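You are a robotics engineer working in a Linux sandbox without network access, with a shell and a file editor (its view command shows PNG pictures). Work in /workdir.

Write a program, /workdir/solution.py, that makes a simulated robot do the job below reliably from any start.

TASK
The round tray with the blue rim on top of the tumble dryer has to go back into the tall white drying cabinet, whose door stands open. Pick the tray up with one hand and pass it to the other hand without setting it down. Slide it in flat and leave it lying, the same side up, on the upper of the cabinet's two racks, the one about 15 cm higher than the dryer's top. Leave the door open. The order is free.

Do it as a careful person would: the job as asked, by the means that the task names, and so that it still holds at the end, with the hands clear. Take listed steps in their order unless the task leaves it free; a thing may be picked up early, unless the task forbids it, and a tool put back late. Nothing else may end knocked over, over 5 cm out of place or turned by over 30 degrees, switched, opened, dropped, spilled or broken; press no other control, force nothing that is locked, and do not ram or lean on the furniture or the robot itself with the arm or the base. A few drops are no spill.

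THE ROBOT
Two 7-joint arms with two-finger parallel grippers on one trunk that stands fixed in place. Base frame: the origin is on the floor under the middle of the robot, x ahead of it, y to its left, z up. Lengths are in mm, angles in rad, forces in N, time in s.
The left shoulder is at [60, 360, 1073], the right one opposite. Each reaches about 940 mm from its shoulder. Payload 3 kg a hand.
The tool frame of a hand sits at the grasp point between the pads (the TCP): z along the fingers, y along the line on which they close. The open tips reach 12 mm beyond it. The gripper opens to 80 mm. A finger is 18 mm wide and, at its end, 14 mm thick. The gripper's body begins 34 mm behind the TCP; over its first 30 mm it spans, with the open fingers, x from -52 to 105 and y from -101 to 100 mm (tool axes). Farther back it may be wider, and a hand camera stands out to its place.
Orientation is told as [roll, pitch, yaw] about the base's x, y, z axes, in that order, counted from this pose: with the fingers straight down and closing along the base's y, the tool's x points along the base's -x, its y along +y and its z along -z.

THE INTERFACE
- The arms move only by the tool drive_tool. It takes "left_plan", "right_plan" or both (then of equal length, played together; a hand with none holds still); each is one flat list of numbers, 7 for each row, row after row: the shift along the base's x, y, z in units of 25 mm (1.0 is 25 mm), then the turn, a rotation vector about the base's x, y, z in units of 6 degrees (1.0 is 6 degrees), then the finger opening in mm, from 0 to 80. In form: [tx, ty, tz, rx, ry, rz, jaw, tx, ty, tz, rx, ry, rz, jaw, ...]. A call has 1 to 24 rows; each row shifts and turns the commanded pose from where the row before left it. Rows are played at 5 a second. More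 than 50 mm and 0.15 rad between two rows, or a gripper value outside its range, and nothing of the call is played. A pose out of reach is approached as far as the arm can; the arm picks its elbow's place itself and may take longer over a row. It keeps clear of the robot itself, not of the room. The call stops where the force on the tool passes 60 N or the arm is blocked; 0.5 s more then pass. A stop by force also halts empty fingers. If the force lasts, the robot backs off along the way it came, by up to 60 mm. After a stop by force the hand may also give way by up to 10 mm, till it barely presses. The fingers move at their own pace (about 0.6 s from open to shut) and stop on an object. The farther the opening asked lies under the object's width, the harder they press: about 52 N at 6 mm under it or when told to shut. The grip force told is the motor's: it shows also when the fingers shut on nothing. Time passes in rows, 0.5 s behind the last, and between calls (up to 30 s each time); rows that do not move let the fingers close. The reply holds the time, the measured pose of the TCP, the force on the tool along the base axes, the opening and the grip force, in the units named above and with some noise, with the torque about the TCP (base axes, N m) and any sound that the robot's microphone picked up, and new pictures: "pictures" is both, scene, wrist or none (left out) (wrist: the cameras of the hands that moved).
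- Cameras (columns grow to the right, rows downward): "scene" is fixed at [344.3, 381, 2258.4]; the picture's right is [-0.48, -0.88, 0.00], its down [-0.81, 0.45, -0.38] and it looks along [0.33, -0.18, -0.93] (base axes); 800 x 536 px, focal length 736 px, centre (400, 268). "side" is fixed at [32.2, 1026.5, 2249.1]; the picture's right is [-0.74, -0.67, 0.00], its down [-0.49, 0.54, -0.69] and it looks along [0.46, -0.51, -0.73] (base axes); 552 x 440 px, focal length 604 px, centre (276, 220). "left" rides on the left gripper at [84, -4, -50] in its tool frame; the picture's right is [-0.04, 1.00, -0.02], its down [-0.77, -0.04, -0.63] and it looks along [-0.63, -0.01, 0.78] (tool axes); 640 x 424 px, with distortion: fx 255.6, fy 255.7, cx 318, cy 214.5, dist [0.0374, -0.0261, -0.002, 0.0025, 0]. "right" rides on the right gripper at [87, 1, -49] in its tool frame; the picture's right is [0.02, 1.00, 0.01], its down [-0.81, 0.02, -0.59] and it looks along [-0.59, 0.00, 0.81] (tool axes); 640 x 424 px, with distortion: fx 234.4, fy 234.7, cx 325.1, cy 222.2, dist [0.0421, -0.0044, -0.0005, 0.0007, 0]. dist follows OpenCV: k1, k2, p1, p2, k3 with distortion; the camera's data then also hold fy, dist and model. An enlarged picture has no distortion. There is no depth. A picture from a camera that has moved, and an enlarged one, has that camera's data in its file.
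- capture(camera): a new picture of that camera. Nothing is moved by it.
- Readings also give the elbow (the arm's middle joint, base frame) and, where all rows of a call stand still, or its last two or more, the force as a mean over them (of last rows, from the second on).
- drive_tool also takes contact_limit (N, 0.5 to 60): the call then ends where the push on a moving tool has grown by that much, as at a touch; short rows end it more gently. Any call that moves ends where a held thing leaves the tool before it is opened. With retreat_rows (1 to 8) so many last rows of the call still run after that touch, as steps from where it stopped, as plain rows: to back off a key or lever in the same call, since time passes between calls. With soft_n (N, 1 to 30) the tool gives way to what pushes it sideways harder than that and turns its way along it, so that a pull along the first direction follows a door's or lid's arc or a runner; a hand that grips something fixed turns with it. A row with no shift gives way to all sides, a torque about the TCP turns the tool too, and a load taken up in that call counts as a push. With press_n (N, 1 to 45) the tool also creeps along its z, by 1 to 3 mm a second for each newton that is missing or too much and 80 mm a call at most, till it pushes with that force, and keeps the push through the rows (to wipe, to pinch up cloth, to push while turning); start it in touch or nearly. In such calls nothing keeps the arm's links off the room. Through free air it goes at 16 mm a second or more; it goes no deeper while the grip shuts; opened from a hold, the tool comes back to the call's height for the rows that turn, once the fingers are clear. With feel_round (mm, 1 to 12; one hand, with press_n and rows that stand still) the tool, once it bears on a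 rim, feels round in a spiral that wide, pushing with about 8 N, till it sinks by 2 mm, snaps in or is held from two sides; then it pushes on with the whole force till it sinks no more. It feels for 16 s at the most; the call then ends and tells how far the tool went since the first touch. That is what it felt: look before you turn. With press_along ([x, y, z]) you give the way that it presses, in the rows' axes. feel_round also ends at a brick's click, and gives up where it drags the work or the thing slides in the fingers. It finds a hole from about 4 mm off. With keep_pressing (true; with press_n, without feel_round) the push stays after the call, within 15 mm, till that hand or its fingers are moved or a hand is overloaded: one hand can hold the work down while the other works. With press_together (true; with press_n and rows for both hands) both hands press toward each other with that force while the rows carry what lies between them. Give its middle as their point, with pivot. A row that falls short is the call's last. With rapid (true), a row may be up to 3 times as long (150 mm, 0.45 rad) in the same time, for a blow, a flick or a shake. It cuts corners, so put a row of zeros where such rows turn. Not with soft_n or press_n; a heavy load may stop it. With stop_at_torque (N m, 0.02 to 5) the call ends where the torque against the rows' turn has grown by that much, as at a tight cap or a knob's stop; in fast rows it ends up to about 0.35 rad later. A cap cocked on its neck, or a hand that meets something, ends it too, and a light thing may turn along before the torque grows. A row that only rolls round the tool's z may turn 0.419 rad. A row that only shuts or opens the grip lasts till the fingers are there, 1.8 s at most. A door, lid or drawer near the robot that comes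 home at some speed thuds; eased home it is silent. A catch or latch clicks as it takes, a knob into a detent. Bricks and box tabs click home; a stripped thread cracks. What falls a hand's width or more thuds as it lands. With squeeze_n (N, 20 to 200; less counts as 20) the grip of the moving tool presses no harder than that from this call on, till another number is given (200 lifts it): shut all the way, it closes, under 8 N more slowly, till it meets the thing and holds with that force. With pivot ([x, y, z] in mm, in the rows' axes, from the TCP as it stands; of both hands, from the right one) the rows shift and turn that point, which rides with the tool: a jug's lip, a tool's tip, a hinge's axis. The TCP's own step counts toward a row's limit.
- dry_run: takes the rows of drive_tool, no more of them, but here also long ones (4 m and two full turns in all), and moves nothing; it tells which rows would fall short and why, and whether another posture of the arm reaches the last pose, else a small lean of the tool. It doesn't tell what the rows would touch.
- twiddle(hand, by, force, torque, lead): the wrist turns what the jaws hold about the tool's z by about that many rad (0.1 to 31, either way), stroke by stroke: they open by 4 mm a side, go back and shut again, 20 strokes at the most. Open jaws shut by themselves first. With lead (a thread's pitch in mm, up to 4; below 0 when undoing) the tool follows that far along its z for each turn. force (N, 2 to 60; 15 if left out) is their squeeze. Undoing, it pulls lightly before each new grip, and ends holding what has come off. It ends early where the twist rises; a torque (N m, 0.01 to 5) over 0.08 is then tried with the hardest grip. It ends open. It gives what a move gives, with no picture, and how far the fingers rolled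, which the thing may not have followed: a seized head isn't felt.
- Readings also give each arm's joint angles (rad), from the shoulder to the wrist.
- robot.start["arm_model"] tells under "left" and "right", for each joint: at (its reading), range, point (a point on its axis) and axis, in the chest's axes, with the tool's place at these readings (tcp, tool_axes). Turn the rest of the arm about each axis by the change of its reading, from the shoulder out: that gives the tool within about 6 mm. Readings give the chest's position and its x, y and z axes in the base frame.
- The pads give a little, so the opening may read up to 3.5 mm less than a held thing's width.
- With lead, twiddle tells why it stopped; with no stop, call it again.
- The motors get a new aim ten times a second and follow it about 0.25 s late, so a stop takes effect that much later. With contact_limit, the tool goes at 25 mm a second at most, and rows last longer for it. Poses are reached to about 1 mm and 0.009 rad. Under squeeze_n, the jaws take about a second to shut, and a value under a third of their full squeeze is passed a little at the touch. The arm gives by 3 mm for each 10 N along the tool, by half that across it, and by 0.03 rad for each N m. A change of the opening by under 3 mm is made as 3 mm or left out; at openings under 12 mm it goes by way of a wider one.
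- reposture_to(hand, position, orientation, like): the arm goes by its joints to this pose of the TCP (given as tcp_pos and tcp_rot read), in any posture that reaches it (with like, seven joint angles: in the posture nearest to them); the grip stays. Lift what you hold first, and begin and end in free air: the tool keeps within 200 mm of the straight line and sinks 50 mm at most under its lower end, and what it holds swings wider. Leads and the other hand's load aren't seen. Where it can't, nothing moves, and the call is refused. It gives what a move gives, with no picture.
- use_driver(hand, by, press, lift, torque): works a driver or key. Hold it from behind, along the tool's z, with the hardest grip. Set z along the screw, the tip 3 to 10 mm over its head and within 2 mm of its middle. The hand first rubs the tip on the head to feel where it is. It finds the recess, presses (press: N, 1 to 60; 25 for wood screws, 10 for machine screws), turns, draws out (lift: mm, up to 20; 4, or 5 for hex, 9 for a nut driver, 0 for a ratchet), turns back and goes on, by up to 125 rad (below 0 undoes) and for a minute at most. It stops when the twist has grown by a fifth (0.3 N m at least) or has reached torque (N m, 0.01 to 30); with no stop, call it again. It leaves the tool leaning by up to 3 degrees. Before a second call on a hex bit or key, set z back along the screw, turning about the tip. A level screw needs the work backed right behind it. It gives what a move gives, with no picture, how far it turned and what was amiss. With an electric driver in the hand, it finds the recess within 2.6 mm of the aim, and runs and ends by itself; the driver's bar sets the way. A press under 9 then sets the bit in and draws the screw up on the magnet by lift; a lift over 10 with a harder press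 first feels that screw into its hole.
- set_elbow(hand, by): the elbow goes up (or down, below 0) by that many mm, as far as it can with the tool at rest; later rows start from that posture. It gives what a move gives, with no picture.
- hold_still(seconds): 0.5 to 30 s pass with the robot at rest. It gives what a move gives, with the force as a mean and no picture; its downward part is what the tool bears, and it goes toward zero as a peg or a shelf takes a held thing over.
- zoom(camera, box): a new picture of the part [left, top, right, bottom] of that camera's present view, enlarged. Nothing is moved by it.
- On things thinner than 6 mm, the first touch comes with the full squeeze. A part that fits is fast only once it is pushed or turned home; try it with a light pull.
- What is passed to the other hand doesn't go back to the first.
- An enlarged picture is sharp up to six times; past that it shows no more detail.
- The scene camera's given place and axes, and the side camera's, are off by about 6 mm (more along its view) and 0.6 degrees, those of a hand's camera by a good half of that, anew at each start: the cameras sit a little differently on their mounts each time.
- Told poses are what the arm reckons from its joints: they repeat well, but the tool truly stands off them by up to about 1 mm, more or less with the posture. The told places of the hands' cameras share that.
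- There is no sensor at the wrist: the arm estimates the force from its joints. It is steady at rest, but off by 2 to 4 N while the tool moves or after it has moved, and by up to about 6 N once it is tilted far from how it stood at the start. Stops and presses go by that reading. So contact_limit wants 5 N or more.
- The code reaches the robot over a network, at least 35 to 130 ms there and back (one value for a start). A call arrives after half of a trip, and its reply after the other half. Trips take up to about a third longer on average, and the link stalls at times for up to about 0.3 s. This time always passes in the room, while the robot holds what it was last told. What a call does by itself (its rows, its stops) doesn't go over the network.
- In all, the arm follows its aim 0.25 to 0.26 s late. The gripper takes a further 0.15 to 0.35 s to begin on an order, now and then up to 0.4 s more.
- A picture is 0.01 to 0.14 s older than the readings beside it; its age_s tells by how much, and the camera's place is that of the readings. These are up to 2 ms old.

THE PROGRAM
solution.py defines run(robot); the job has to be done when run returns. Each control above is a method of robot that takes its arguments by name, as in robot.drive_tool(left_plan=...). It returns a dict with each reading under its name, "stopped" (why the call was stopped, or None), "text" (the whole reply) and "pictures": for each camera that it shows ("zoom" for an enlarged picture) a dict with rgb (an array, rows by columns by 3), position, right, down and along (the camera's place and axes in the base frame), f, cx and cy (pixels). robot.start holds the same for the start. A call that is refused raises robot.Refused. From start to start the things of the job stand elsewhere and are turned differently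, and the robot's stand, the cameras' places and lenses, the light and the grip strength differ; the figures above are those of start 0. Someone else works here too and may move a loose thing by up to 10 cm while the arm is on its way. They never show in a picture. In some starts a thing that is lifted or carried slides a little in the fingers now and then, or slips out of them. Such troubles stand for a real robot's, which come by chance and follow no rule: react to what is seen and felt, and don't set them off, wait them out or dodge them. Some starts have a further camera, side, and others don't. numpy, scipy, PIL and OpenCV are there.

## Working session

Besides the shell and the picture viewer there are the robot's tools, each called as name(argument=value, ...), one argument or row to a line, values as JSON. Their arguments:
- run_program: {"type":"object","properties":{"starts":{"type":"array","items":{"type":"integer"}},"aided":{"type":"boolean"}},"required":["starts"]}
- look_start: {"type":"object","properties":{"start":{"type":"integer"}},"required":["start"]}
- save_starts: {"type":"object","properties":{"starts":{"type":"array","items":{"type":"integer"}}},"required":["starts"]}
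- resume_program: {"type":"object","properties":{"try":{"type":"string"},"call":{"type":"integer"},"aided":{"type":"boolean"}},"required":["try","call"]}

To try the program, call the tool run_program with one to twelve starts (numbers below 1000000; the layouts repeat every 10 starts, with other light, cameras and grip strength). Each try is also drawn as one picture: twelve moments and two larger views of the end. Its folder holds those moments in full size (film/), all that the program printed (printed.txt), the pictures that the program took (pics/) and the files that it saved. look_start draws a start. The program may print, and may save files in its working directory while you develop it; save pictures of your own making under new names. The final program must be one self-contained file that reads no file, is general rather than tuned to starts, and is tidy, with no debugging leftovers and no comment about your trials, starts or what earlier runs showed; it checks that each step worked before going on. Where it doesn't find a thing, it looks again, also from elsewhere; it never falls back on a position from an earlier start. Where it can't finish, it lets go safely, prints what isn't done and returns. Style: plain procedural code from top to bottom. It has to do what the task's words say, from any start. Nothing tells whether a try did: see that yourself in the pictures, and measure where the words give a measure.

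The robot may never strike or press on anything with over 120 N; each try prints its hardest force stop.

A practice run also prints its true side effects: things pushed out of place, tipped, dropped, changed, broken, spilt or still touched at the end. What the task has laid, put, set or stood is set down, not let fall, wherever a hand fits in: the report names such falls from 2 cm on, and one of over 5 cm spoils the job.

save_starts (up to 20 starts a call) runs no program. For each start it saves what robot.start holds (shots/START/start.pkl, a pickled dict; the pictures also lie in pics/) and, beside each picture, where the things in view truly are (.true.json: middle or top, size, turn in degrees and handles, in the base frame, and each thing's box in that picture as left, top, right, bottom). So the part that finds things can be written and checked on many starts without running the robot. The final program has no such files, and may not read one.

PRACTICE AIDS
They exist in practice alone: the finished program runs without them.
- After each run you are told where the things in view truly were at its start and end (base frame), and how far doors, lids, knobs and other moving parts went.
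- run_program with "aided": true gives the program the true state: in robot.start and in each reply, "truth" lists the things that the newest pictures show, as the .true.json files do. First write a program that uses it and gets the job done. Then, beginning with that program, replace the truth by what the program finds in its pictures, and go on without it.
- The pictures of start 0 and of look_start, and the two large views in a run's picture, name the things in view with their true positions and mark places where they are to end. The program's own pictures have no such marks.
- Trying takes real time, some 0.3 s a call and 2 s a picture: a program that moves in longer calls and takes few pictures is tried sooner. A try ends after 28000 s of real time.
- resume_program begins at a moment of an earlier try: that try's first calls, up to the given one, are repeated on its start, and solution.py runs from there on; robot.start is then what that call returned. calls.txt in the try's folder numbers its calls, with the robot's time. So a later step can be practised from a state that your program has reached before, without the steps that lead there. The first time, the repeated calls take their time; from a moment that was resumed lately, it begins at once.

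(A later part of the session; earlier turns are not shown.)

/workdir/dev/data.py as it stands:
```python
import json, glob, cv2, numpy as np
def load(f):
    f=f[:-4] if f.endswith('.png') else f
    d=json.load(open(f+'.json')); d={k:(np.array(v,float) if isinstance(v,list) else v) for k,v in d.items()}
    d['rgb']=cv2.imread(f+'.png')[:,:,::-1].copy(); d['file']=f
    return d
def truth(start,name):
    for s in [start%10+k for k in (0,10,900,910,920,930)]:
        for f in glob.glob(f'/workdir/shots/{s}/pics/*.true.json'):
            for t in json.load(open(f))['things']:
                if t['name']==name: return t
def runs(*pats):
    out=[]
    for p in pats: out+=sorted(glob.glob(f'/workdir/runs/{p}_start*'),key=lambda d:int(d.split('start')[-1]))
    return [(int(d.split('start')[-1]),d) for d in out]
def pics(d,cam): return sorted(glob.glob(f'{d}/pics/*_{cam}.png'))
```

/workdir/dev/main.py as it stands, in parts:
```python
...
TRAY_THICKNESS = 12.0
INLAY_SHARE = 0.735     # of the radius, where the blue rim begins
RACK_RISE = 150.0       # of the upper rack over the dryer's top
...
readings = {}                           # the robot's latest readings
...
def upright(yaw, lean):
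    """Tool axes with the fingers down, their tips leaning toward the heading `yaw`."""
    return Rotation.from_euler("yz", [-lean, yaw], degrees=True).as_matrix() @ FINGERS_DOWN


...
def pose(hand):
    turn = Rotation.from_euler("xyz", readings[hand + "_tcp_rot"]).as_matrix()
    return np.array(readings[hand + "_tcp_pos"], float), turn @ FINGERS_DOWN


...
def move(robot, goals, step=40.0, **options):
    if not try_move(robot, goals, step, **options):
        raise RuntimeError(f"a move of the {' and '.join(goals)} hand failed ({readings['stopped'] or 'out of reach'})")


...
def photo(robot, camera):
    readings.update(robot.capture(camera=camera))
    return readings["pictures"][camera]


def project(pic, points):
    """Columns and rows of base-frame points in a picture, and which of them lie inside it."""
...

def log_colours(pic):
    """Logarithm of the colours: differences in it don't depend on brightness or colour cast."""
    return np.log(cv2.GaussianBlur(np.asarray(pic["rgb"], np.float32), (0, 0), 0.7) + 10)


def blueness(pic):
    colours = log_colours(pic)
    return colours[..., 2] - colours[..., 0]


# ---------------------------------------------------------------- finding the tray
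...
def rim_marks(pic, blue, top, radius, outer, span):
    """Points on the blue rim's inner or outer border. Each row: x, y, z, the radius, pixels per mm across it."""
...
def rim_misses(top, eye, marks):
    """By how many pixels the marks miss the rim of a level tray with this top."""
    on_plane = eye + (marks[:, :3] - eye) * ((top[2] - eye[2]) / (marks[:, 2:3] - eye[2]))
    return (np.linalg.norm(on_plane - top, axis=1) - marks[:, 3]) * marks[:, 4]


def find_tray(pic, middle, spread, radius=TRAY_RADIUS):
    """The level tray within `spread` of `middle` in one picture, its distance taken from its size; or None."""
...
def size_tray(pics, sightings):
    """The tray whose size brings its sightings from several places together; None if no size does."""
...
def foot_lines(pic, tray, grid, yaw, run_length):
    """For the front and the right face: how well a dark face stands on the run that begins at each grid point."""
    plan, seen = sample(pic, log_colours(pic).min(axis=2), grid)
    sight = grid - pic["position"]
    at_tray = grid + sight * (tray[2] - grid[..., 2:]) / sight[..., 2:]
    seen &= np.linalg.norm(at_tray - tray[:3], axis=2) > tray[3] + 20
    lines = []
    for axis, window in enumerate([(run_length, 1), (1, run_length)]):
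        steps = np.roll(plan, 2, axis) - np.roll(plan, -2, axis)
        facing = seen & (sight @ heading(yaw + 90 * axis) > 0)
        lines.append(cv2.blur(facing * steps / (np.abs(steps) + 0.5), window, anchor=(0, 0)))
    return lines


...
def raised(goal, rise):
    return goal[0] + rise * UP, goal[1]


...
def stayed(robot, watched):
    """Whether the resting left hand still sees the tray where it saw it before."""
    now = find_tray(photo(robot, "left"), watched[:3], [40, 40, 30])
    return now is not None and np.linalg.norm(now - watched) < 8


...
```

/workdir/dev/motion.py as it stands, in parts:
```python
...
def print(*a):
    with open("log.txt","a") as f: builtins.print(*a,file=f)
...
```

View /workdir/runs/006_start32/film.png

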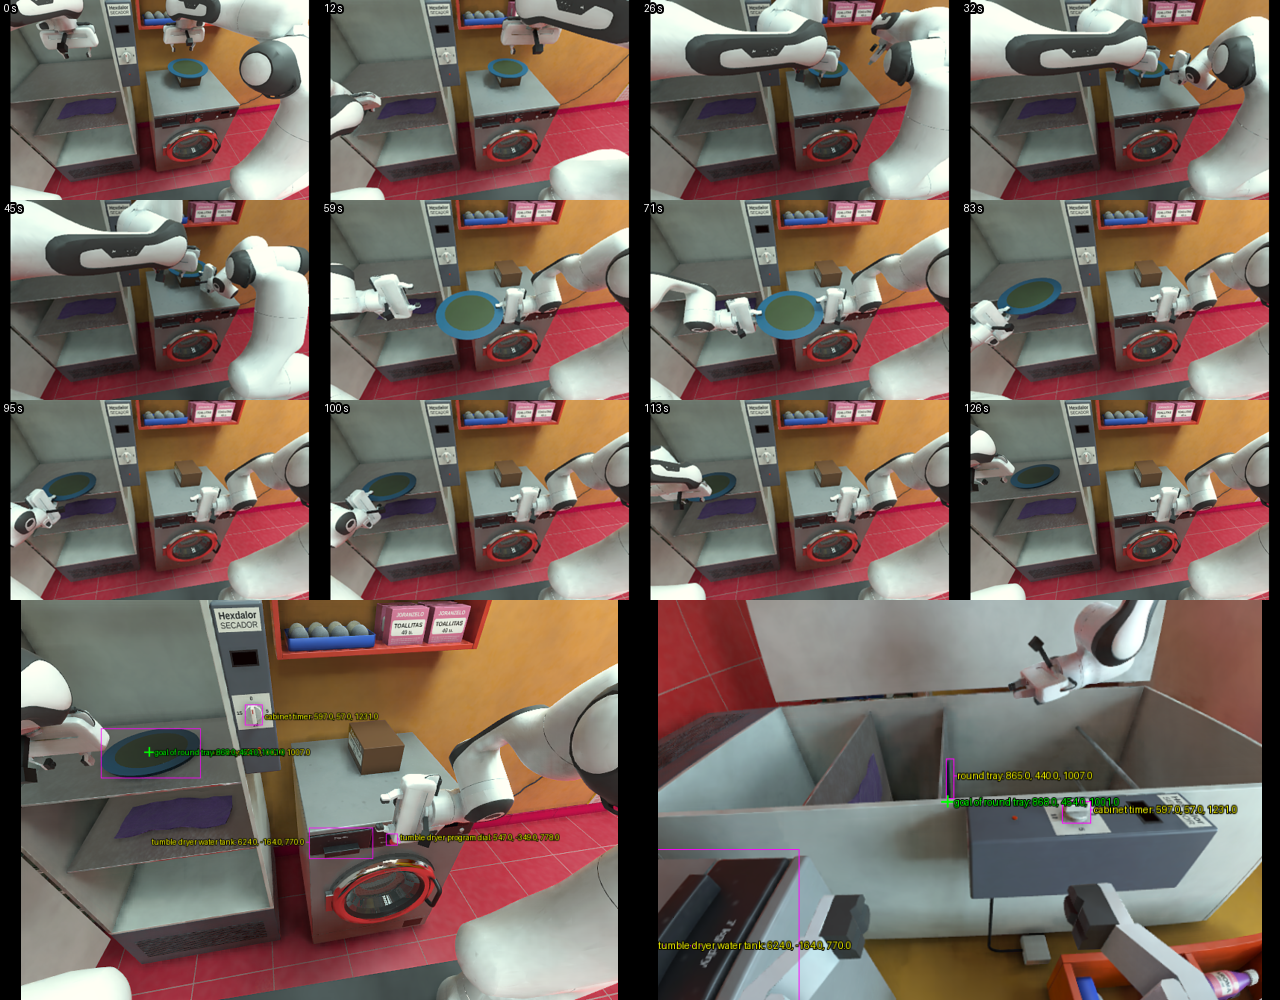

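run_program(
  starts=[104732,250117,399008,512349,678901,734565,845210,923456,15773,48214,3002,999997],
)

```text
start 104732: the program ran to its end; ended at 124 s after 60 calls; force stops 0; side effects: none; picture: runs/007_start104732/film.png
truly, at the start (base frame, mm): round tray middle [905.0, -363.0, 977.0], turned -4.0 degrees; drying cabinet upper rack top [868.0, 455.0, 1001.0], turned -88.0 degrees; cabinet timer middle [597.0, 57.0, 1231.0], turned to 0.0 degrees (shut 0.0, open 270.0); felt dryer ball middle [1028.0, -96.0, 1303.0], turned -178.0 degrees
truly, at the end (base frame, mm): round tray middle [862.0, 446.0, 1007.0], turned 136.0 degrees; drying cabinet upper rack top [868.0, 455.0, 1001.0], turned -88.0 degrees; tumble dryer program dial middle [547.0, -349.0, 778.0], turned to -0.0 degrees (shut 0.0, open 315.0); tumble dryer water tank middle [624.0, -164.0, 770.0], slid to 0.0 (shut 0.0, open 200.0); cabinet timer middle [597.0, 57.0, 1231.0], turned to 0.0 degrees (shut 0.0, open 270.0)
truly, parts that move: cabinet timer turns from 0 (shut) to 270 (open) degrees: 0 at the start, 0 to 0 on the way, 0 at the end; drying cabinet door turns from 0 (shut) to 100 (open) degrees: 100 at the start, 100 to 100 on the way, 100 at the end; tumble dryer program dial turns from 0 (shut) to 315 (open) degrees: -0 at the start, -0 to -0 on the way, -0 at the end; tumble dryer water tank slides from 0 (shut) to 200 (open) mm: 0 at the start, 0 to 0 on the way, 0 at the end
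Done: the tray lies flat on the upper rack.

start 250117: the program ran to its end; ended at 120 s after 60 calls; force stops 0; side effects: none; picture: runs/007_start250117/film.png
truly, at the start (base frame, mm): round tray middle [745.0, -296.0, 970.0], turned 45.0 degrees; drying cabinet upper rack top [849.0, 399.0, 994.0], turned -86.0 degrees; cabinet timer middle [596.0, -10.0, 1224.0], turned to 0.0 degrees (shut 0.0, open 270.0); fusing tape box middle [761.0, -308.0, 904.0], turned -176.0 degrees
truly, at the end (base frame, mm): round tray middle [842.0, 383.0, 1000.0], turned 114.0 degrees; drying cabinet upper rack top [849.0, 399.0, 994.0], turned -86.0 degrees; cabinet timer middle [596.0, -10.0, 1224.0], turned to 0.0 degrees (shut 0.0, open 270.0); tumble dryer water tank middle [633.0, -230.0, 762.0], slid to 0.0 (shut 0.0, open 200.0); fusing tape box middle [761.0, -308.0, 904.0], turned -176.0 degrees
truly, parts that move: cabinet timer turns from 0 (shut) to 270 (open) degrees: 0 at the start, 0 to 0 on the way, 0 at the end; drying cabinet door turns from 0 (shut) to 100 (open) degrees: 100 at the start, 100 to 100 on the way, 100 at the end; tumble dryer program dial turns from 0 (shut) to 315 (open) degrees: -0 at the start, -0 to -0 on the way, -0 at the end; tumble dryer power button slides from 0 (shut) to 2 (open) mm: -0 at the start, -0 to -0 on the way, -0 at the end; tumble dryer water tank slides from 0 (shut) to 200 (open) mm: 0 at the start, 0 to 0 on the way, 0 at the end
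Done: the tray lies flat on the upper rack.

start 399008: the program ran to its end; ended at 121 s after 60 calls; force stops 0; side effects: none; picture: runs/007_start399008/film.png
truly, at the start (base frame, mm): round tray middle [858.0, -185.0, 985.0], turned -44.0 degrees; drying cabinet upper rack top [835.0, 639.0, 1009.0], turned -84.0 degrees
truly, at the end (base frame, mm): round tray middle [832.0, 627.0, 1015.0], turned 41.0 degrees; drying cabinet upper rack top [835.0, 639.0, 1009.0], turned -84.0 degrees; tumble dryer program dial middle [581.0, -188.0, 786.0], turned to -0.0 degrees (shut 0.0, open 315.0); cabinet timer middle [597.0, 221.0, 1239.0], turned to 0.0 degrees (shut 0.0, open 270.0); tumble dryer water tank middle [643.0, 3.0, 778.0], slid to 0.0 (shut 0.0, open 200.0)
truly, parts that move: cabinet timer turns from 0 (shut) to 270 (open) degrees: 0 at the start, 0 to 0 on the way, 0 at the end; tumble dryer start button slides from 0 (shut) to 2 (open) mm: -0 at the start, -0 to -0 on the way, -0 at the end; tumble dryer power button slides from 0 (shut) to 2 (open) mm: -0 at the start, -0 to -0 on the way, -0 at the end; tumble dryer program dial turns from 0 (shut) to 315 (open) degrees: -0 at the start, -0 to -0 on the way, -0 at the end; tumble dryer water tank slides from 0 (shut) to 200 (open) mm: 0 at the start, 0 to 0 on the way, 0 at the end
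Done: the tray lies flat on the upper rack.

start 512349: the program ran to its end; ended at 122 s after 60 calls; force stops 0; side effects: none; picture: runs/007_start512349/film.png
truly, at the start (base frame, mm): round tray middle [683.0, -340.0, 973.0], turned 66.0 degrees; drying cabinet upper rack top [924.0, 487.0, 997.0], turned -89.0 degrees; cabinet timer middle [651.0, 91.0, 1227.0], turned to 0.0 degrees (shut 0.0, open 270.0); fusing tape box middle [698.0, -348.0, 907.0], turned -179.0 degrees
truly, at the end (base frame, mm): round tray middle [923.0, 481.0, 1003.0], turned 147.0 degrees; drying cabinet upper rack top [924.0, 487.0, 997.0], turned -89.0 degrees; fusing tape box middle [698.0, -348.0, 907.0], turned -179.0 degrees; tumble dryer program dial middle [599.0, -315.0, 773.0], turned to -0.0 degrees (shut 0.0, open 315.0); tumble dryer water tank middle [677.0, -130.0, 765.0], slid to 0.0 (shut 0.0, open 200.0); cabinet timer middle [651.0, 91.0, 1227.0], turned to 0.0 degrees (shut 0.0, open 270.0)
truly, parts that move: cabinet timer turns from 0 (shut) to 270 (open) degrees: 0 at the start, 0 to 0 on the way, 0 at the end; drying cabinet door turns from 0 (shut) to 100 (open) degrees: 100 at the start, 100 to 100 on the way, 100 at the end; tumble dryer program dial turns from 0 (shut) to 315 (open) degrees: -0 at the start, -0 to -0 on the way, -0 at the end; tumble dryer start button slides from 0 (shut) to 2 (open) mm: -0 at the start, -0 to -0 on the way, -0 at the end; tumble dryer power button slides from 0 (shut) to 2 (open) mm: -0 at the start, -0 to -0 on the way, -0 at the end; tumble dryer water tank slides from 0 (shut) to 200 (open) mm: 0 at the start, 0 to 0 on the way, 0 at the end
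Done: the tray lies flat on the upper rack.

start 678901: the program ran to its end; ended at 123 s after 60 calls; force stops 0; side effects: none; picture: runs/007_start678901/film.png
truly, at the start (base frame, mm): round tray middle [748.0, -379.0, 977.0], turned 141.0 degrees; drying cabinet upper rack top [875.0, 561.0, 1001.0], turned -89.0 degrees; cabinet timer middle [602.0, 164.0, 1231.0], turned to 0.0 degrees (shut 0.0, open 270.0); fusing tape box middle [758.0, -372.0, 911.0], turned -179.0 degrees
truly, at the end (base frame, mm): round tray middle [867.0, 555.0, 1007.0], turned -133.0 degrees; drying cabinet upper rack top [875.0, 561.0, 1001.0], turned -89.0 degrees; tumble dryer program dial middle [550.0, -242.0, 778.0], turned to -0.0 degrees (shut 0.0, open 315.0); tumble dryer water tank middle [629.0, -57.0, 770.0], slid to 0.0 (shut 0.0, open 200.0); cabinet timer middle [602.0, 164.0, 1231.0], turned to 0.0 degrees (shut 0.0, open 270.0); fusing tape box middle [758.0, -372.0, 911.0], turned -179.0 degrees
truly, parts that move: cabinet timer turns from 0 (shut) to 270 (open) degrees: 0 at the start, 0 to 0 on the way, 0 at the end; tumble dryer start button slides from 0 (shut) to 2 (open) mm: -0 at the start, -0 to -0 on the way, -0 at the end; tumble dryer power button slides from 0 (shut) to 2 (open) mm: -0 at the start, -0 to -0 on the way, -0 at the end; tumble dryer program dial turns from 0 (shut) to 315 (open) degrees: -0 at the start, -0 to -0 on the way, -0 at the end; tumble dryer water tank slides from 0 (shut) to 200 (open) mm: 0 at the start, 0 to 0 on the way, 0 at the end; drying cabinet door turns from 0 (shut) to 100 (open) degrees: 100 at the start, 100 to 100 on the way, 100 at the end
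Done: the tray lies flat on the upper rack.

start 734565: the program ran to its end; ended at 125 s after 60 calls; force stops 0; side effects: none; picture: runs/007_start734565/film.png
truly, at the start (base frame, mm): round tray middle [763.0, -279.0, 980.0], turned 161.0 degrees; drying cabinet upper rack top [877.0, 595.0, 1004.0], turned -88.0 degrees; cabinet timer middle [612.0, 193.0, 1234.0], turned to 0.0 degrees (shut 0.0, open 270.0); fusing tape box middle [776.0, -285.0, 914.0], turned -178.0 degrees
truly, at the end (base frame, mm): round tray middle [872.0, 597.0, 1010.0], turned -123.0 degrees; drying cabinet upper rack top [877.0, 595.0, 1004.0], turned -88.0 degrees; tumble dryer program dial middle [569.0, -214.0, 781.0], turned to -0.0 degrees (shut 0.0, open 315.0); fusing tape box middle [776.0, -285.0, 914.0], turned -178.0 degrees; tumble dryer water tank middle [643.0, -28.0, 773.0], slid to 0.0 (shut 0.0, open 200.0); cabinet timer middle [612.0, 193.0, 1234.0], turned to 0.0 degrees (shut 0.0, open 270.0)
truly, parts that move: cabinet timer turns from 0 (shut) to 270 (open) degrees: 0 at the start, 0 to 0 on the way, 0 at the end; tumble dryer start button slides from 0 (shut) to 2 (open) mm: -0 at the start, -0 to -0 on the way, -0 at the end; tumble dryer power button slides from 0 (shut) to 2 (open) mm: -0 at the start, -0 to -0 on the way, -0 at the end; tumble dryer program dial turns from 0 (shut) to 315 (open) degrees: -0 at the start, -0 to -0 on the way, -0 at the end; tumble dryer water tank slides from 0 (shut) to 200 (open) mm: 0 at the start, 0 to 0 on the way, 0 at the end; drying cabinet door turns from 0 (shut) to 100 (open) degrees: 100 at the start, 100 to 100 on the way, 100 at the end
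Done: the tray lies flat on the upper rack.

start 845210: the program ran to its end; ended at 124 s after 60 calls; force stops 0; side effects: none; picture: runs/007_start845210/film.png
truly, at the start (base frame, mm): round tray middle [895.0, -233.0, 972.0], turned -33.0 degrees; drying cabinet upper rack top [879.0, 608.0, 996.0], turned -86.0 degrees; cabinet timer middle [624.0, 200.0, 1226.0], turned to 0.0 degrees (shut 0.0, open 270.0)
truly, at the end (base frame, mm): round tray middle [876.0, 598.0, 1002.0], turned 56.0 degrees; drying cabinet upper rack top [879.0, 608.0, 996.0], turned -86.0 degrees; tumble dryer program dial middle [590.0, -208.0, 772.0], turned to -0.0 degrees (shut 0.0, open 315.0); cabinet timer middle [624.0, 200.0, 1226.0], turned to 0.0 degrees (shut 0.0, open 270.0); tumble dryer water tank middle [660.0, -20.0, 764.0], slid to 0.0 (shut 0.0, open 200.0)
truly, parts that move: cabinet timer turns from 0 (shut) to 270 (open) degrees: 0 at the start, 0 to 0 on the way, 0 at the end; tumble dryer program dial turns from 0 (shut) to 315 (open) degrees: -0 at the start, -0 to -0 on the way, -0 at the end; tumble dryer power button slides from 0 (shut) to 2 (open) mm: -0 at the start, -0 to -0 on the way, -0 at the end; tumble dryer water tank slides from 0 (shut) to 200 (open) mm: 0 at the start, 0 to 0 on the way, 0 at the end
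Done: the tray lies flat on the upper rack.

start 923456: the program ran to its end; ended at 126 s after 60 calls; force stops 0; side effects: none; picture: runs/007_start923456/film.png
truly, at the start (base frame, mm): round tray middle [729.0, -234.0, 971.0], turned 152.0 degrees; drying cabinet upper rack top [911.0, 555.0, 995.0], turned -91.0 degrees; cabinet timer middle [620.0, 172.0, 1225.0], turned to 0.0 degrees (shut 0.0, open 270.0); fusing tape box middle [754.0, -232.0, 905.0], turned 179.0 degrees
truly, at the end (base frame, mm): round tray middle [905.0, 545.0, 1001.0], turned -127.0 degrees; drying cabinet upper rack top [911.0, 555.0, 995.0], turned -91.0 degrees; tumble dryer program dial middle [549.0, -232.0, 772.0], turned to -0.0 degrees (shut 0.0, open 315.0); fusing tape box middle [754.0, -232.0, 905.0], turned 179.0 degrees; tumble dryer water tank middle [636.0, -51.0, 764.0], slid to 0.0 (shut 0.0, open 200.0); cabinet timer middle [620.0, 172.0, 1225.0], turned to 0.0 degrees (shut 0.0, open 270.0)
truly, parts that move: cabinet timer turns from 0 (shut) to 270 (open) degrees: 0 at the start, 0 to 0 on the way, 0 at the end; tumble dryer start button slides from 0 (shut) to 2 (open) mm: -0 at the start, -0 to -0 on the way, -0 at the end; tumble dryer power button slides from 0 (shut) to 2 (open) mm: -0 at the start, -0 to -0 on the way, -0 at the end; tumble dryer program dial turns from 0 (shut) to 315 (open) degrees: -0 at the start, -0 to -0 on the way, -0 at the end; tumble dryer water tank slides from 0 (shut) to 200 (open) mm: 0 at the start, 0 to 0 on the way, 0 at the end; drying cabinet door turns from 0 (shut) to 100 (open) degrees: 100 at the start, 100 to 100 on the way, 100 at the end
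Done: the tray lies flat on the upper rack.

start 15773: the program ran to its end; ended at 126 s after 60 calls; force stops 0; side effects: none; picture: runs/007_start15773/film.png
truly, at the start (base frame, mm): round tray middle [791.0, -383.0, 973.0], turned -104.0 degrees; drying cabinet upper rack top [930.0, 502.0, 997.0], turned -90.0 degrees; cabinet timer middle [652.0, 110.0, 1227.0], turned to 0.0 degrees (shut 0.0, open 270.0); fusing tape box middle [799.0, -376.0, 907.0], turned -180.0 degrees; tumble dryer program dial middle [594.0, -295.0, 774.0], turned to -0.0 degrees (shut 0.0, open 315.0)
truly, at the end (base frame, mm): round tray middle [929.0, 499.0, 1003.0], turned -18.0 degrees; drying cabinet upper rack top [930.0, 502.0, 997.0], turned -90.0 degrees; tumble dryer program dial middle [594.0, -295.0, 774.0], turned to -0.0 degrees (shut 0.0, open 315.0); tumble dryer water tank middle [675.0, -111.0, 766.0], slid to 0.0 (shut 0.0, open 200.0); cabinet timer middle [652.0, 110.0, 1227.0], turned to 0.0 degrees (shut 0.0, open 270.0); fusing tape box middle [799.0, -376.0, 907.0], turned -180.0 degrees
truly, parts that move: cabinet timer turns from 0 (shut) to 270 (open) degrees: 0 at the start, 0 to 0 on the way, 0 at the end; tumble dryer program dial turns from 0 (shut) to 315 (open) degrees: -0 at the start, -0 to -0 on the way, -0 at the end; tumble dryer start button slides from 0 (shut) to 2 (open) mm: -0 at the start, -0 to -0 on the way, -0 at the end; tumble dryer power button slides from 0 (shut) to 2 (open) mm: -0 at the start, -0 to -0 on the way, -0 at the end; tumble dryer water tank slides from 0 (shut) to 200 (open) mm: 0 at the start, 0 to 0 on the way, 0 at the end; drying cabinet door turns from 0 (shut) to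 100 (open) degrees: 100 at the start, 100 to 100 on the way, 100 at the end
Done: the tray lies flat on the upper rack.

start 48214: the program ran to its end; ended at 184 s after 103 calls; force stops 0; side effects: none; picture: runs/007_start48214/film.png
truly, at the start (base frame, mm): round tray middle [847.0, -401.0, 974.0], turned 38.0 degrees; drying cabinet upper rack top [944.0, 438.0, 998.0], turned -92.0 degrees; cabinet timer middle [652.0, 56.0, 1228.0], turned to 0.0 degrees (shut 0.0, open 270.0)
truly, at the end (base frame, mm): round tray middle [847.0, -401.0, 974.0], turned 38.0 degrees; drying cabinet upper rack top [944.0, 438.0, 998.0], turned -92.0 degrees; fusing tape box middle [866.0, -390.0, 908.0], turned 178.0 degrees; cabinet timer middle [652.0, 56.0, 1228.0], turned to 0.0 degrees (shut 0.0, open 270.0); dryer sheets box middle [1057.0, -640.0, 1321.0], turned -92.0 degrees; dryer sheets box middle [1061.0, -490.0, 1321.0], turned -92.0 degrees; dryer sheets box middle [1137.0, -642.0, 1321.0], turned -92.0 degrees; dryer sheets box middle [1141.0, -492.0, 1321.0], turned -92.0 degrees; felt dryer ball middle [1069.0, -330.0, 1300.0], turned 178.0 degrees; tumble dryer program dial middle [580.0, -347.0, 775.0], turned to -0.0 degrees (shut 0.0, open 315.0)
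truly, parts that move: cabinet timer turns from 0 (shut) to 270 (open) degrees: 0 at the start, 0 to 0 on the way, 0 at the end; drying cabinet door turns from 0 (shut) to 100 (open) degrees: 100 at the start, 100 to 100 on the way, 100 at the end; tumble dryer start button slides from 0 (shut) to 2 (open) mm: -0 at the start, -0 to -0 on the way, -0 at the end; tumble dryer power button slides from 0 (shut) to 2 (open) mm: -0 at the start, -0 to -0 on the way, -0 at the end; tumble dryer program dial turns from 0 (shut) to 315 (open) degrees: -0 at the start, -0 to -0 on the way, -0 at the end; tumble dryer water tank slides from 0 (shut) to 200 (open) mm: 0 at the start, 0 to 0 on the way, 0 at the end
Not done: the tray is not in its place, because the right hand got no lasting hold of the tray.

start 3002: the program ran to its end; ended at 122 s after 60 calls; force stops 0; side effects: none; picture: runs/007_start3002/film.png
truly, at the start (base frame, mm): round tray middle [905.0, -363.0, 977.0], turned -4.0 degrees; drying cabinet upper rack top [868.0, 455.0, 1001.0], turned -88.0 degrees; cabinet timer middle [597.0, 57.0, 1231.0], turned to 0.0 degrees (shut 0.0, open 270.0)
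truly, at the end (base frame, mm): round tray middle [858.0, 448.0, 1007.0], turned 141.0 degrees; drying cabinet upper rack top [868.0, 455.0, 1001.0], turned -88.0 degrees; tumble dryer program dial middle [547.0, -349.0, 778.0], turned to -0.0 degrees (shut 0.0, open 315.0); tumble dryer water tank middle [624.0, -164.0, 770.0], slid to 0.0 (shut 0.0, open 200.0); cabinet timer middle [597.0, 57.0, 1231.0], turned to 0.0 degrees (shut 0.0, open 270.0)
truly, parts that move: cabinet timer turns from 0 (shut) to 270 (open) degrees: 0 at the start, 0 to 0 on the way, 0 at the end; drying cabinet door turns from 0 (shut) to 100 (open) degrees: 100 at the start, 100 to 100 on the way, 100 at the end; tumble dryer start button slides from 0 (shut) to 2 (open) mm: -0 at the start, -0 to -0 on the way, -0 at the end; tumble dryer power button slides from 0 (shut) to 2 (open) mm: -0 at the start, -0 to -0 on the way, -0 at the end; tumble dryer program dial turns from 0 (shut) to 315 (open) degrees: -0 at the start, -0 to -0 on the way, -0 at the end; tumble dryer water tank slides from 0 (shut) to 200 (open) mm: 0 at the start, 0 to 0 on the way, 0 at the end
Done: the tray lies flat on the upper rack.

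start 999997: the program ran to its end; ended at 118 s after 60 calls; force stops 0; side effects: none; picture: runs/007_start999997/film.png
truly, at the start (base frame, mm): round tray middle [745.0, -296.0, 970.0], turned 45.0 degrees; drying cabinet upper rack top [849.0, 399.0, 994.0], turned -86.0 degrees; cabinet timer middle [596.0, -10.0, 1224.0], turned to 0.0 degrees (shut 0.0, open 270.0); fusing tape box middle [761.0, -308.0, 904.0], turned -176.0 degrees
truly, at the end (base frame, mm): round tray middle [841.0, 392.0, 1000.0], turned 115.0 degrees; drying cabinet upper rack top [849.0, 399.0, 994.0], turned -86.0 degrees; cabinet timer middle [596.0, -10.0, 1224.0], turned to 0.0 degrees (shut 0.0, open 270.0); tumble dryer water tank middle [633.0, -230.0, 762.0], slid to 0.0 (shut 0.0, open 200.0); tumble dryer program dial middle [564.0, -418.0, 770.0], turned to -0.0 degrees (shut 0.0, open 315.0); fusing tape box middle [761.0, -308.0, 904.0], turned -176.0 degrees
truly, parts that move: cabinet timer turns from 0 (shut) to 270 (open) degrees: 0 at the start, 0 to 0 on the way, 0 at the end; drying cabinet door turns from 0 (shut) to 100 (open) degrees: 100 at the start, 100 to 100 on the way, 100 at the end; tumble dryer program dial turns from 0 (shut) to 315 (open) degrees: -0 at the start, -0 to -0 on the way, -0 at the end; tumble dryer power button slides from 0 (shut) to 2 (open) mm: -0 at the start, -0 to -0 on the way, -0 at the end; tumble dryer water tank slides from 0 (shut) to 200 (open) mm: 0 at the start, 0 to 0 on the way, 0 at the end
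Done: the tray lies flat on the upper rack.
```

```bash
cd /workdir && cat runs/007_start48214/log.txt | cut -c1-200 | head -60; ls runs/007_start48214/pics | grep png | head -40
```

```text
1.8 move True left [399.7, 218.5, 1289.8] [1.3, -1.0, -1.1] 80.0 [0.17, -0.56, 0.16, 2.05, 0.08, 1.66, 0.3] 
1.8 move True right [399.8, -181.5, 1290.1] [0.6, 0.0, 1.2] 80.0 [0.28, -0.52, 0.14, 2.01, 0.07, 1.64, 0.41] 
3.3 move True right [449.8, -259.9, 1299.9] [-0.6, 0.4, 1.0] 80.0 [0.2, -0.58, 0.06, 2.09, -0.04, 1.43, 0.34] 
3.3 find_tray [845.5, -405.5, 992.5, 155.0]
5.8 move True left [399.7, 420.2, 1352.4] [2.7, -2.7, -0.7] 80.0 [0.02, -0.66, -0.11, 1.98, -0.08, 1.67, 0.12] 
7.6 move True left [399.9, 300.0, 1272.2] [2.0, -1.3, -0.3] 80.0 [0.01, -0.79, 0.16, 2.3, -0.01, 1.41, 0.52] 
9.6 move True left [400.2, 450.6, 1192.9] [2.7, -1.5, -0.7] 80.0 [-0.01, -0.91, -0.2, 2.61, -0.17, 1.08, 0.03] 
11.1 move True left [399.8, 419.1, 1122.4] [1.3, -2.7, 0.1] 80.0 [-0.03, -0.98, -0.13, 2.87, -0.2, 0.8, 0.18] 
11.1 fit_rack {'edge': [713.7, 432.6, 991.5], 'yaw': -1.0, 'width': 605.0}
17.5 move True right [449.8, -260.0, 1299.8] [0.2, 0.1, 0.1] 80.0 [0.2, -0.58, 0.06, 2.1, -0.04, 1.42, 0.34] 
17.5 find_tray [846.1, -405.4, 991.7, 155.0]
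20.9 move True right [633.9, -617.6, 1131.9] [1.0, -0.1, 2.3] 80.0 [0.14, 0.21, -0.72, 1.74, 0.51, 1.21, -1.52] 
24.7 move True left [419.8, -110.1, 1250.8] [2.3, -2.5, 1.2] 80.0 [0.44, -0.07, 0.48, 1.76, -0.06, 1.18, 0.34] 
24.7 find_tray [847.5, -405.8, 989.5, 155.0]
24.7 find_tray [833.1, -390.3, 983.3, 155.0]
24.7 size_tray [851.3, -401.9, 982.5, 158.3]
24.7 fit_carton [[756.4, -453.9, 841.5], -5.0]
24.7 survey_tray [[851.3, -401.9, 982.5, 158.3], [[756.4, -453.9, 841.5], -5.0], [833.1, -390.3, 983.3, 155.0]]
24.7 grip_heading 68
29.4 move True right [775.0, -590.8, 1092.5] [2.1, 1.4, 1.5] 80.0 [-0.46, 0.93, -0.27, 1.06, 1.67, 1.88, -0.41] 
29.4 find_tray [850.8, -402.4, 976.7, 158.3]
29.4 look_for_tray [850.8, -402.4, 976.7, 158.3]
32.1 move True right [774.8, -590.9, 1045.7] [2.6, 0.3, 0.6] 80.0 [-0.47, 0.99, -0.26, 1.06, 1.66, 1.87, -0.47] 
32.1 find_tray [833.0, -390.1, 983.3, 155.0]
32.1 stayed True
35.8 move True right [774.9, -590.6, 976.0] [2.9, 0.9, 0.0] 80.0 [-0.48, 1.11, -0.23, 1.01, 1.65, 1.86, -0.55] 
35.8 find_tray [835.3, -391.2, 981.8, 155.0]
35.8 stayed True
39.3 move True right [799.9, -527.8, 975.4] [3.4, 1.2, 0.6] 80.0 [-0.37, 1.05, -0.25, 1.11, 1.69, 1.78, -0.57] 
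39.3 find_tray [844.3, -397.1, 974.2, 155.0]
39.3 stayed False
41.2 move True right [774.9, -590.4, 974.8] [2.8, 1.3, 0.1] 80.0 [-0.47, 1.11, -0.26, 1.01, 1.66, 1.86, -0.55] 
43.0 move True right [774.4, -591.1, 1045.4] [1.8, 0.8, 0.8] 80.0 [-0.48, 0.98, -0.24, 1.06, 1.65, 1.86, -0.47] 
44.5 move True right [774.8, -590.6, 1092.7] [2.5, 2.0, 0.6] 80.0 [-0.46, 0.93, -0.28, 1.06, 1.68, 1.88, -0.41] 
44.5 pick_up False
47.7 move True left [399.6, 300.3, 1290.8] [3.4, -2.4, -1.1] 80.0 [0.17, -0.62, 0.0, 2.1, 0.0, 1.67, 0.18] 
51.4 move True right [450.1, -260.3, 1300.3] [1.0, -1.6, 0.2] 80.0 [0.03, -0.59, 0.17, 2.1, 0.04, 1.42, 0.27] 
51.4 find_tray [846.4, -405.3, 991.5, 155.0]
54.9 move True right [633.9, -617.9, 1132.1] [0.4, -0.7, 1.0] 80.0 [-0.03, 0.18, -0.52, 1.74, 0.46, 1.19, -1.49] 
58.2 move True left [420.1, -110.2, 1250.9] [3.7, -1.0, 0.8] 80.0 [0.45, -0.07, 0.48, 1.76, -0.06, 1.19, 0.34] 
58.2 find_tray [847.7, -405.2, 988.8, 155.0]
58.2 find_tray [833.5, -390.1, 983.0, 155.0]
58.2 size_tray [851.3, -401.6, 982.3, 158.2]
58.2 fit_carton [[756.2, -455.5, 841.5], -5.0]
58.2 survey_tray [[851.3, -401.6, 982.3, 158.2], [[756.2, -455.5, 841.5], -5.0], [833.5, -390.1, 983.0, 155.0]]
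58.2 grip_heading 68
62.9 move True right [775.7, -589.2, 1092.0] [2.8, 1.3, 0.6] 80.0 [-0.51, 0.91, -0.17, 1.07, 1.6, 1.83, -0.42] 
62.9 find_tray [850.2, -403.5, 976.6, 158.2]
62.9 look_for_tray [850.2, -403.5, 976.6, 158.2]
65.6 move True right [773.8, -592.2, 1045.5] [4.2, 0.9, 0.6] 80.0 [-0.52, 0.98, -0.16, 1.05, 1.59, 1.84, -0.47] 
65.6 find_tray [833.7, -390.3, 983.0, 155.0]
65.6 stayed True
69.2 move True right [774.0, -592.0, 975.5] [3.0, 0.6, 1.0] 80.0 [-0.53, 1.09, -0.15, 1.02, 1.57, 1.82, -0.55] 
69.2 find_tray [834.1, -390.6, 982.7, 155.0]
69.2 stayed True
72.8 move True right [799.1, -529.4, 975.7] [3.1, 0.7, 0.6] 80.0 [-0.45, 1.03, -0.11, 1.12, 1.58, 1.72, -0.58] 
72.8 find_tray [846.3, -398.8, 972.7, 155.0]
72.8 stayed False
74.7 move True right [774.1, -591.3, 974.8] [2.5, -0.6, 0.6] 80.0 [-0.52, 1.1, -0.16, 1.0, 1.58, 1.83, -0.55] 
76.4 move True right [774.5, -591.6, 1046.0] [3.1, 0.4, 0.3] 80.0 [-0.53, 0.98, -0.14, 1.05, 1.57, 1.83, -0.47] 
000_left.png
000_right.png
000_scene.png
000_side.png
003_right.png
006_left.png
008_left.png
010_left.png
013_left.png
016_right.png
020_right.png
021_left.png
023_right.png
026_left.png
028_left.png
031_left.png
039_right.png
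043_right.png
044_left.png
046_right.png
049_left.png
051_left.png
054_left.png
062_right.png
066_right.png
067_left.png
069_right.png
072_left.png
074_left.png
077_left.png
084_right.png
088_right.png
089_left.png
092_right.png
094_left.png
096_left.png
099_left.png
106_right.png
110_right.png
111_left.png
```

```bash
cd /workdir && cat > dev/t4.py <<'E'
import sys; sys.path.insert(0,'/workdir/dev')
from data import *; from main import *
np.set_printoptions(suppress=True,linewidth=200,precision=1)
d='runs/007_start48214/pics/'
ims=[]
for f in ['021_left','031_left']:
    p=load(d+f); t=find_tray(p,[840,-400,980],[60,60,30]); print(t)
    im=cv2.resize(p['rgb'][:,:,::-1],None,fx=4,fy=4,interpolation=cv2.INTER_CUBIC)
    blue=blueness(p)
    for r,o,c in ((INLAY_SHARE*155,False,(0,255,255)),(155,True,(0,0,255))):
        m=rim_marks(p,blue,t[:3],r,o,12); u,v,_=project(p,m[:,:3])
        for a,b in zip(u,v): cv2.circle(im,(int(a*4+2),int(b*4+2)),2,c,-1)
    u,v,_=project(p,t[None,:3]); u,v=int(u[0]*4),int(v[0]*4)
    ims.append(im[max(v-300,0):max(v-300,0)+600,u-400:u+400])
cv2.imwrite('dev/m1.png',np.hstack(ims))
E
python3 dev/t4.py
```

```text
[ 833.7 -390.6  983.   155. ]
[ 844.8 -397.5  973.9  155. ]
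```

View /workdir/dev/m1.png

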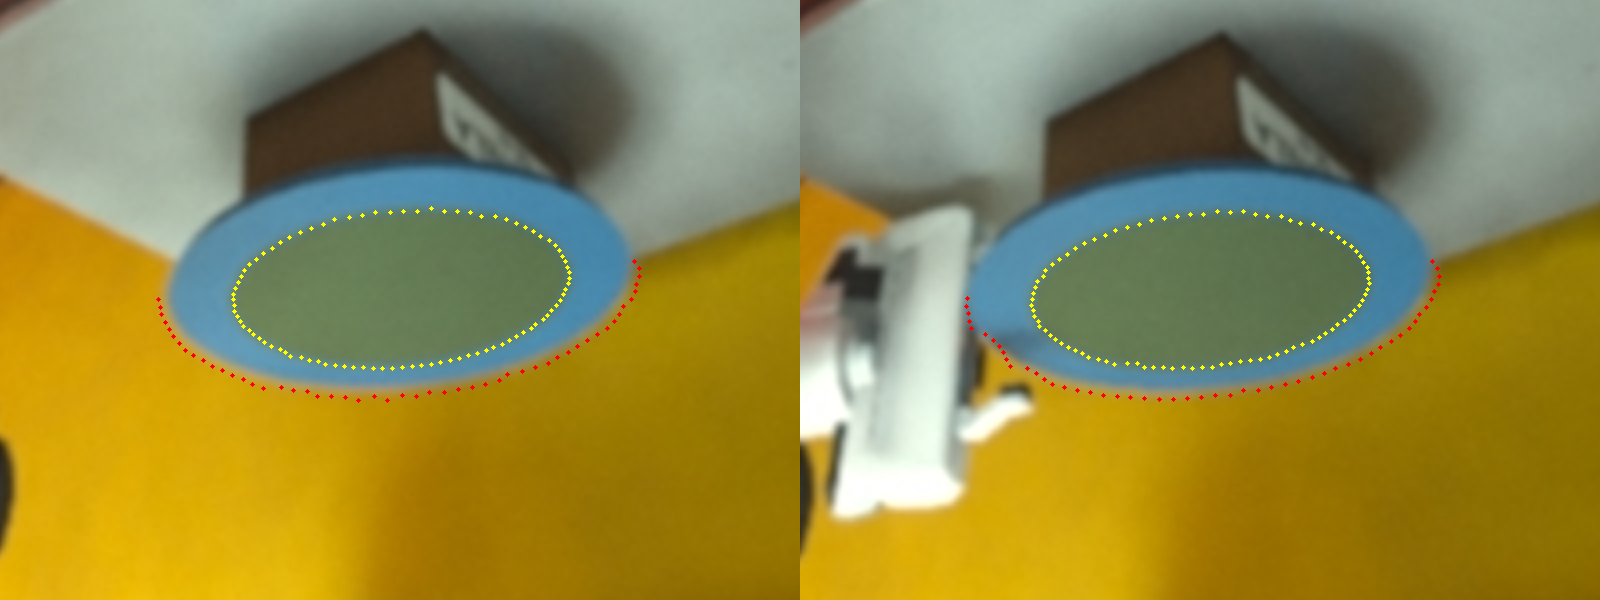

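```bash
cd /workdir && cat > dev/t5.py <<'E'
# offline check of tray sightings for several blueness measures
import sys,os,pickle; sys.path.insert(0,'/workdir/dev')
from data import *; import main; from main import *
from multiprocessing import Pool
np.set_printoptions(suppress=True,linewidth=220,precision=1)
cv2.setNumThreads(1)
def b_log(pic):
    c=log_colours(pic); return c[...,2]-c[...,0]
def b_tanh2(pic): return 2*np.tanh(b_log(pic)/2)
def b_tanh1(pic): return 1.2*np.tanh(b_log(pic)/1.2)
def b_lin(pic):
    c=cv2.GaussianBlur((np.asarray(pic["rgb"], np.float32)+10)**2.2,(0,0),0.7)
    return (c[...,2]-c[...,0])/(c[...,2]+c[...,0])
M=dict(log=b_log,tanh2=b_tanh2,tanh1=b_tanh1,lin=b_lin,own=main.blueness)
def one(a):
    m,s,d=a; main.blueness=M[m]
    t=np.array(truth(s,'round tray')['centre'])+[0,0,6]
    R=pics(d,'right'); L=pics(d,'left')
    A,B,Hh=[load(f) for f in R[2:5]]; W=load(L[5])
    S=[find_tray(A,[780,-320,960],[330,380,130])]
    if S[0] is None: return s,None
    S+=[find_tray(p,S[0][:3],[130,130,60]) for p in (B,W)]
    if any(x is None for x in S): return s,None
    sh=size_tray([A,B,W],S)
    if sh is None: return s,None
    near=find_tray(Hh,sh[:3],[130,130,30],sh[3])
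    ws=[find_tray(load(f),S[2][:3],[40,40,30]) for f in L[6:9]]
    if near is None or any(x is None for x in ws): return s,None
    e=W['position']
    mv=[np.linalg.norm(e+(w[:3]-e)*(S[2][2]-e[2])/(w[2]-e[2])-S[2][:3]) for w in ws]
    return s,np.r_[[np.linalg.norm(x[:3]-t) for x in S],sh-[*t,155],near[:3]-t,mv]
if __name__=='__main__':
    rs=runs(*sys.argv[2].split(','))
    with Pool(os.cpu_count()) as P:
        for m in sys.argv[1].split(','):
            out=P.map(one,[(m,s,d) for s,d in rs])
            X=np.array([x for s,x in out if x is not None])
            print(m,'fail',[s for s,x in out if x is None])
            print('  A B W | tray x y z r | near x y z | watch')
            for n,f in (('mean',np.mean),('std',np.std),('min',np.min),('max',np.max)): print('  ',n,f(X,axis=0))
E
nproc; time python3 dev/t5.py log,tanh2,tanh1,lin 006,007
```

```text
2
log fail []
  A B W | tray x y z r | near x y z | watch
   mean [ 5.5  5.   4.7  0.  -0.7  0.4 -0.3 -0.3 -1.8  0.5  0.4  0.5  1. ]
   std [2.8 2.3 3.5 2.3 1.6 2.6 1.1 3.1 2.7 2.7 0.3 0.4 1. ]
   min [ 1.3  1.7  0.7 -7.1 -4.4 -4.3 -2.4 -5.8 -6.2 -4.3  0.1  0.1  0.2]
   max [12.5 10.6 17.9  4.3  2.8  5.2  3.3  7.7  5.5  6.1  1.2  1.6  5.2]
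tanh2 fail []
  A B W | tray x y z r | near x y z | watch
   mean [ 6.1  5.2  4.9 -0.2 -0.8  0.5 -0.8 -0.7 -2.1  0.7  0.4  0.5  0.7]
   std [2.8 2.3 2.1 2.3 1.7 2.7 0.9 3.1 2.8 2.7 0.3 0.3 0.5]
   min [ 1.4  1.7  1.3 -7.4 -4.6 -4.2 -2.9 -6.5 -6.4 -4.   0.   0.   0.2]
   max [12.  10.8  8.7  3.4  3.   5.4  1.2  7.8  5.3  6.1  1.2  1.1  2.1]
tanh1 fail []
  A B W | tray x y z r | near x y z | watch
   mean [ 6.7  5.4  6.4 -0.4 -0.9  0.7 -1.2 -1.1 -2.4  0.8  0.3  0.4  0.5]
   std [2.7 2.4 2.9 2.3 1.7 2.7 0.9 3.2 2.9 2.6 0.2 0.2 0.3]
   min [ 1.7  1.9  2.1 -7.8 -4.6 -3.9 -3.5 -6.8 -6.6 -3.8  0.1  0.1  0.1]
   max [11.6 11.5 13.9  3.3  3.1  5.5  0.1  7.7  5.2  6.3  1.   1.1  1.4]
lin fail []
  A B W | tray x y z r | near x y z | watch
   mean [ 8.1  5.9  8.3 -0.5 -1.   0.9 -1.8 -1.4 -2.8  1.   0.4  0.4  0.6]
   std [2.8 2.7 4.  2.3 1.8 2.6 0.9 3.3 3.  2.6 0.2 0.2 0.4]
   min [ 2.5  1.7  3.3 -7.8 -4.6 -3.9 -4.  -7.8 -7.1 -3.6  0.1  0.1  0.2]
   max [12.8 12.6 19.3  3.3  3.   5.6 -0.3  7.5  4.6  6.5  0.9  0.9  2.1]
real	0m25.260s
user	0m43.387s
sys	0m1.644s
```

```bash
cd /workdir && python3 - <<'E'
s=open('dev/main.py').read()
s=s.replace('''def blueness(pic):
    colours = log_colours(pic)
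    return colours[..., 2] - colours[..., 0]
''','''def blueness(pic):
    """Blue against red, levelled off so that a strong colour behind the rim does not shift its border."""
    colours = log_colours(pic)
    return 2 * np.tanh((colours[..., 2] - colours[..., 0]) / 2)
''')
s=s.replace("INLAY_SHARE = 0.735     #","INLAY_SHARE = 0.73      #")
s=s.replace('''    now = find_tray(photo(robot, "left"), watched[:3], [40, 40, 30])
    return now is not None and np.linalg.norm(now - watched) < 8
''','''    pic = photo(robot, "left")
    now = find_tray(pic, watched[:3], [40, 40, 30])
    return now is not None and np.linalg.norm(at_height(pic["position"], now[:3], watched[2]) - watched[:3]) < 8
''')
s=s.replace('''def log_colours(pic):''','''def at_height(eye, points, z):
    """Where the lines of sight through these points cross the height z."""
    return eye + (points - eye) * (z - eye[2]) / (points[..., 2:] - eye[2])


def log_colours(pic):''')
s=s.replace('''    on_plane = eye + (marks[:, :3] - eye) * ((top[2] - eye[2]) / (marks[:, 2:3] - eye[2]))
    return (np.linalg.norm(on_plane - top, axis=1) - marks[:, 3]) * marks[:, 4]
''','''    return (np.linalg.norm(at_height(eye, marks[:, :3], top[2]) - top, axis=1) - marks[:, 3]) * marks[:, 4]
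''')
s=s.replace('''    at_tray = grid + sight * (tray[2] - grid[..., 2:]) / sight[..., 2:]
    seen &= np.linalg.norm(at_tray - tray[:3], axis=2) > tray[3] + 20
''','''    seen &= np.linalg.norm(at_height(pic["position"], grid, tray[2]) - tray[:3], axis=2) > tray[3] + 20
''')
open('dev/main.py','w').write(s)
E
python3 dev/t5.py own 006,007
cat dev/main.py > solution.py; cat >> solution.py <<'E'

def run(robot):
    readings.update(robot.start)
    move(robot, {"right": raised(pose("right"), 200)})
    move(robot, {"right": ([560, -360, 1250], upright(0, 10))})
    r = robot.capture(camera="right")
    for t in r["truth"]:
        if "fusing" in t["name"]: print(t)
E
tail -3 runs/006_start32/calls.txt
```

```text
own fail []
  A B W | tray x y z r | near x y z | watch
   mean [ 5.2  5.   4.5 -0.2 -0.8  0.4 -0.1 -1.  -2.4  0.7  0.5  0.5  0.6]
   std [2.7 2.3 2.3 2.3 1.7 2.7 0.9 3.2 2.8 2.7 0.3 0.3 0.4]
   min [ 1.1  1.5  1.4 -7.4 -4.5 -4.3 -2.4 -6.8 -6.8 -4.3  0.   0.   0. ]
   max [13.5 11.2  9.6  3.5  3.   5.2  2.   7.3  4.9  6.4  1.1  1.3  1.7]
58 123.6 s drive_tool
59 125.8 s drive_tool
60 126.0 s capture
```

resume_program(
  try="006_start32",
  call=52,
  aided=true,
)

```text
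start 32: the program ran to its end; ended at 113 s after 3 calls; force stops 0; side effects: none; picture: runs/008_start32/film.png
truly, at the start (base frame, mm): round tray middle [905.0, -363.0, 977.0], turned -4.0 degrees; drying cabinet upper rack top [868.0, 454.0, 1001.0], turned -88.0 degrees; cabinet timer middle [597.0, 57.0, 1231.0], turned to 0.0 degrees (shut 0.0, open 270.0); felt dryer ball middle [1032.0, -236.0, 1303.0], turned -178.0 degrees; felt dryer ball middle [1030.0, -166.0, 1303.0], turned -178.0 degrees; felt dryer ball middle [1028.0, -96.0, 1303.0], turned -178.0 degrees; dryer ball tray middle [1067.0, -200.0, 1289.0], turned -88.0 degrees
truly, at the end (base frame, mm): round tray middle [742.0, 442.0, 1007.0], turned 133.0 degrees; drying cabinet upper rack top [868.0, 454.0, 1001.0], turned -88.0 degrees; cabinet timer middle [597.0, 57.0, 1231.0], turned to 0.0 degrees (shut 0.0, open 270.0)
truly, parts that move: cabinet timer turns from 0 (shut) to 270 (open) degrees: 0 at the start, 0 to 0 on the way, 0 at the end; drying cabinet door turns from 0 (shut) to 100 (open) degrees: 100 at the start, 100 to 100 on the way, 100 at the end; tumble dryer program dial turns from 0 (shut) to 315 (open) degrees: -0 at the start, -0 to -0 on the way, -0 at the end; tumble dryer water tank slides from 0 (shut) to 200 (open) mm: 0 at the start, 0 to 0 on the way, 0 at the end
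```

```bash
cd /workdir && ls runs/008_start32/pics; cat runs/008_start32/printed.txt; cat runs/008_start32/pics/*right.true.json 2>/dev/null | head -50
```

```text
074_right.json
074_right.png
```

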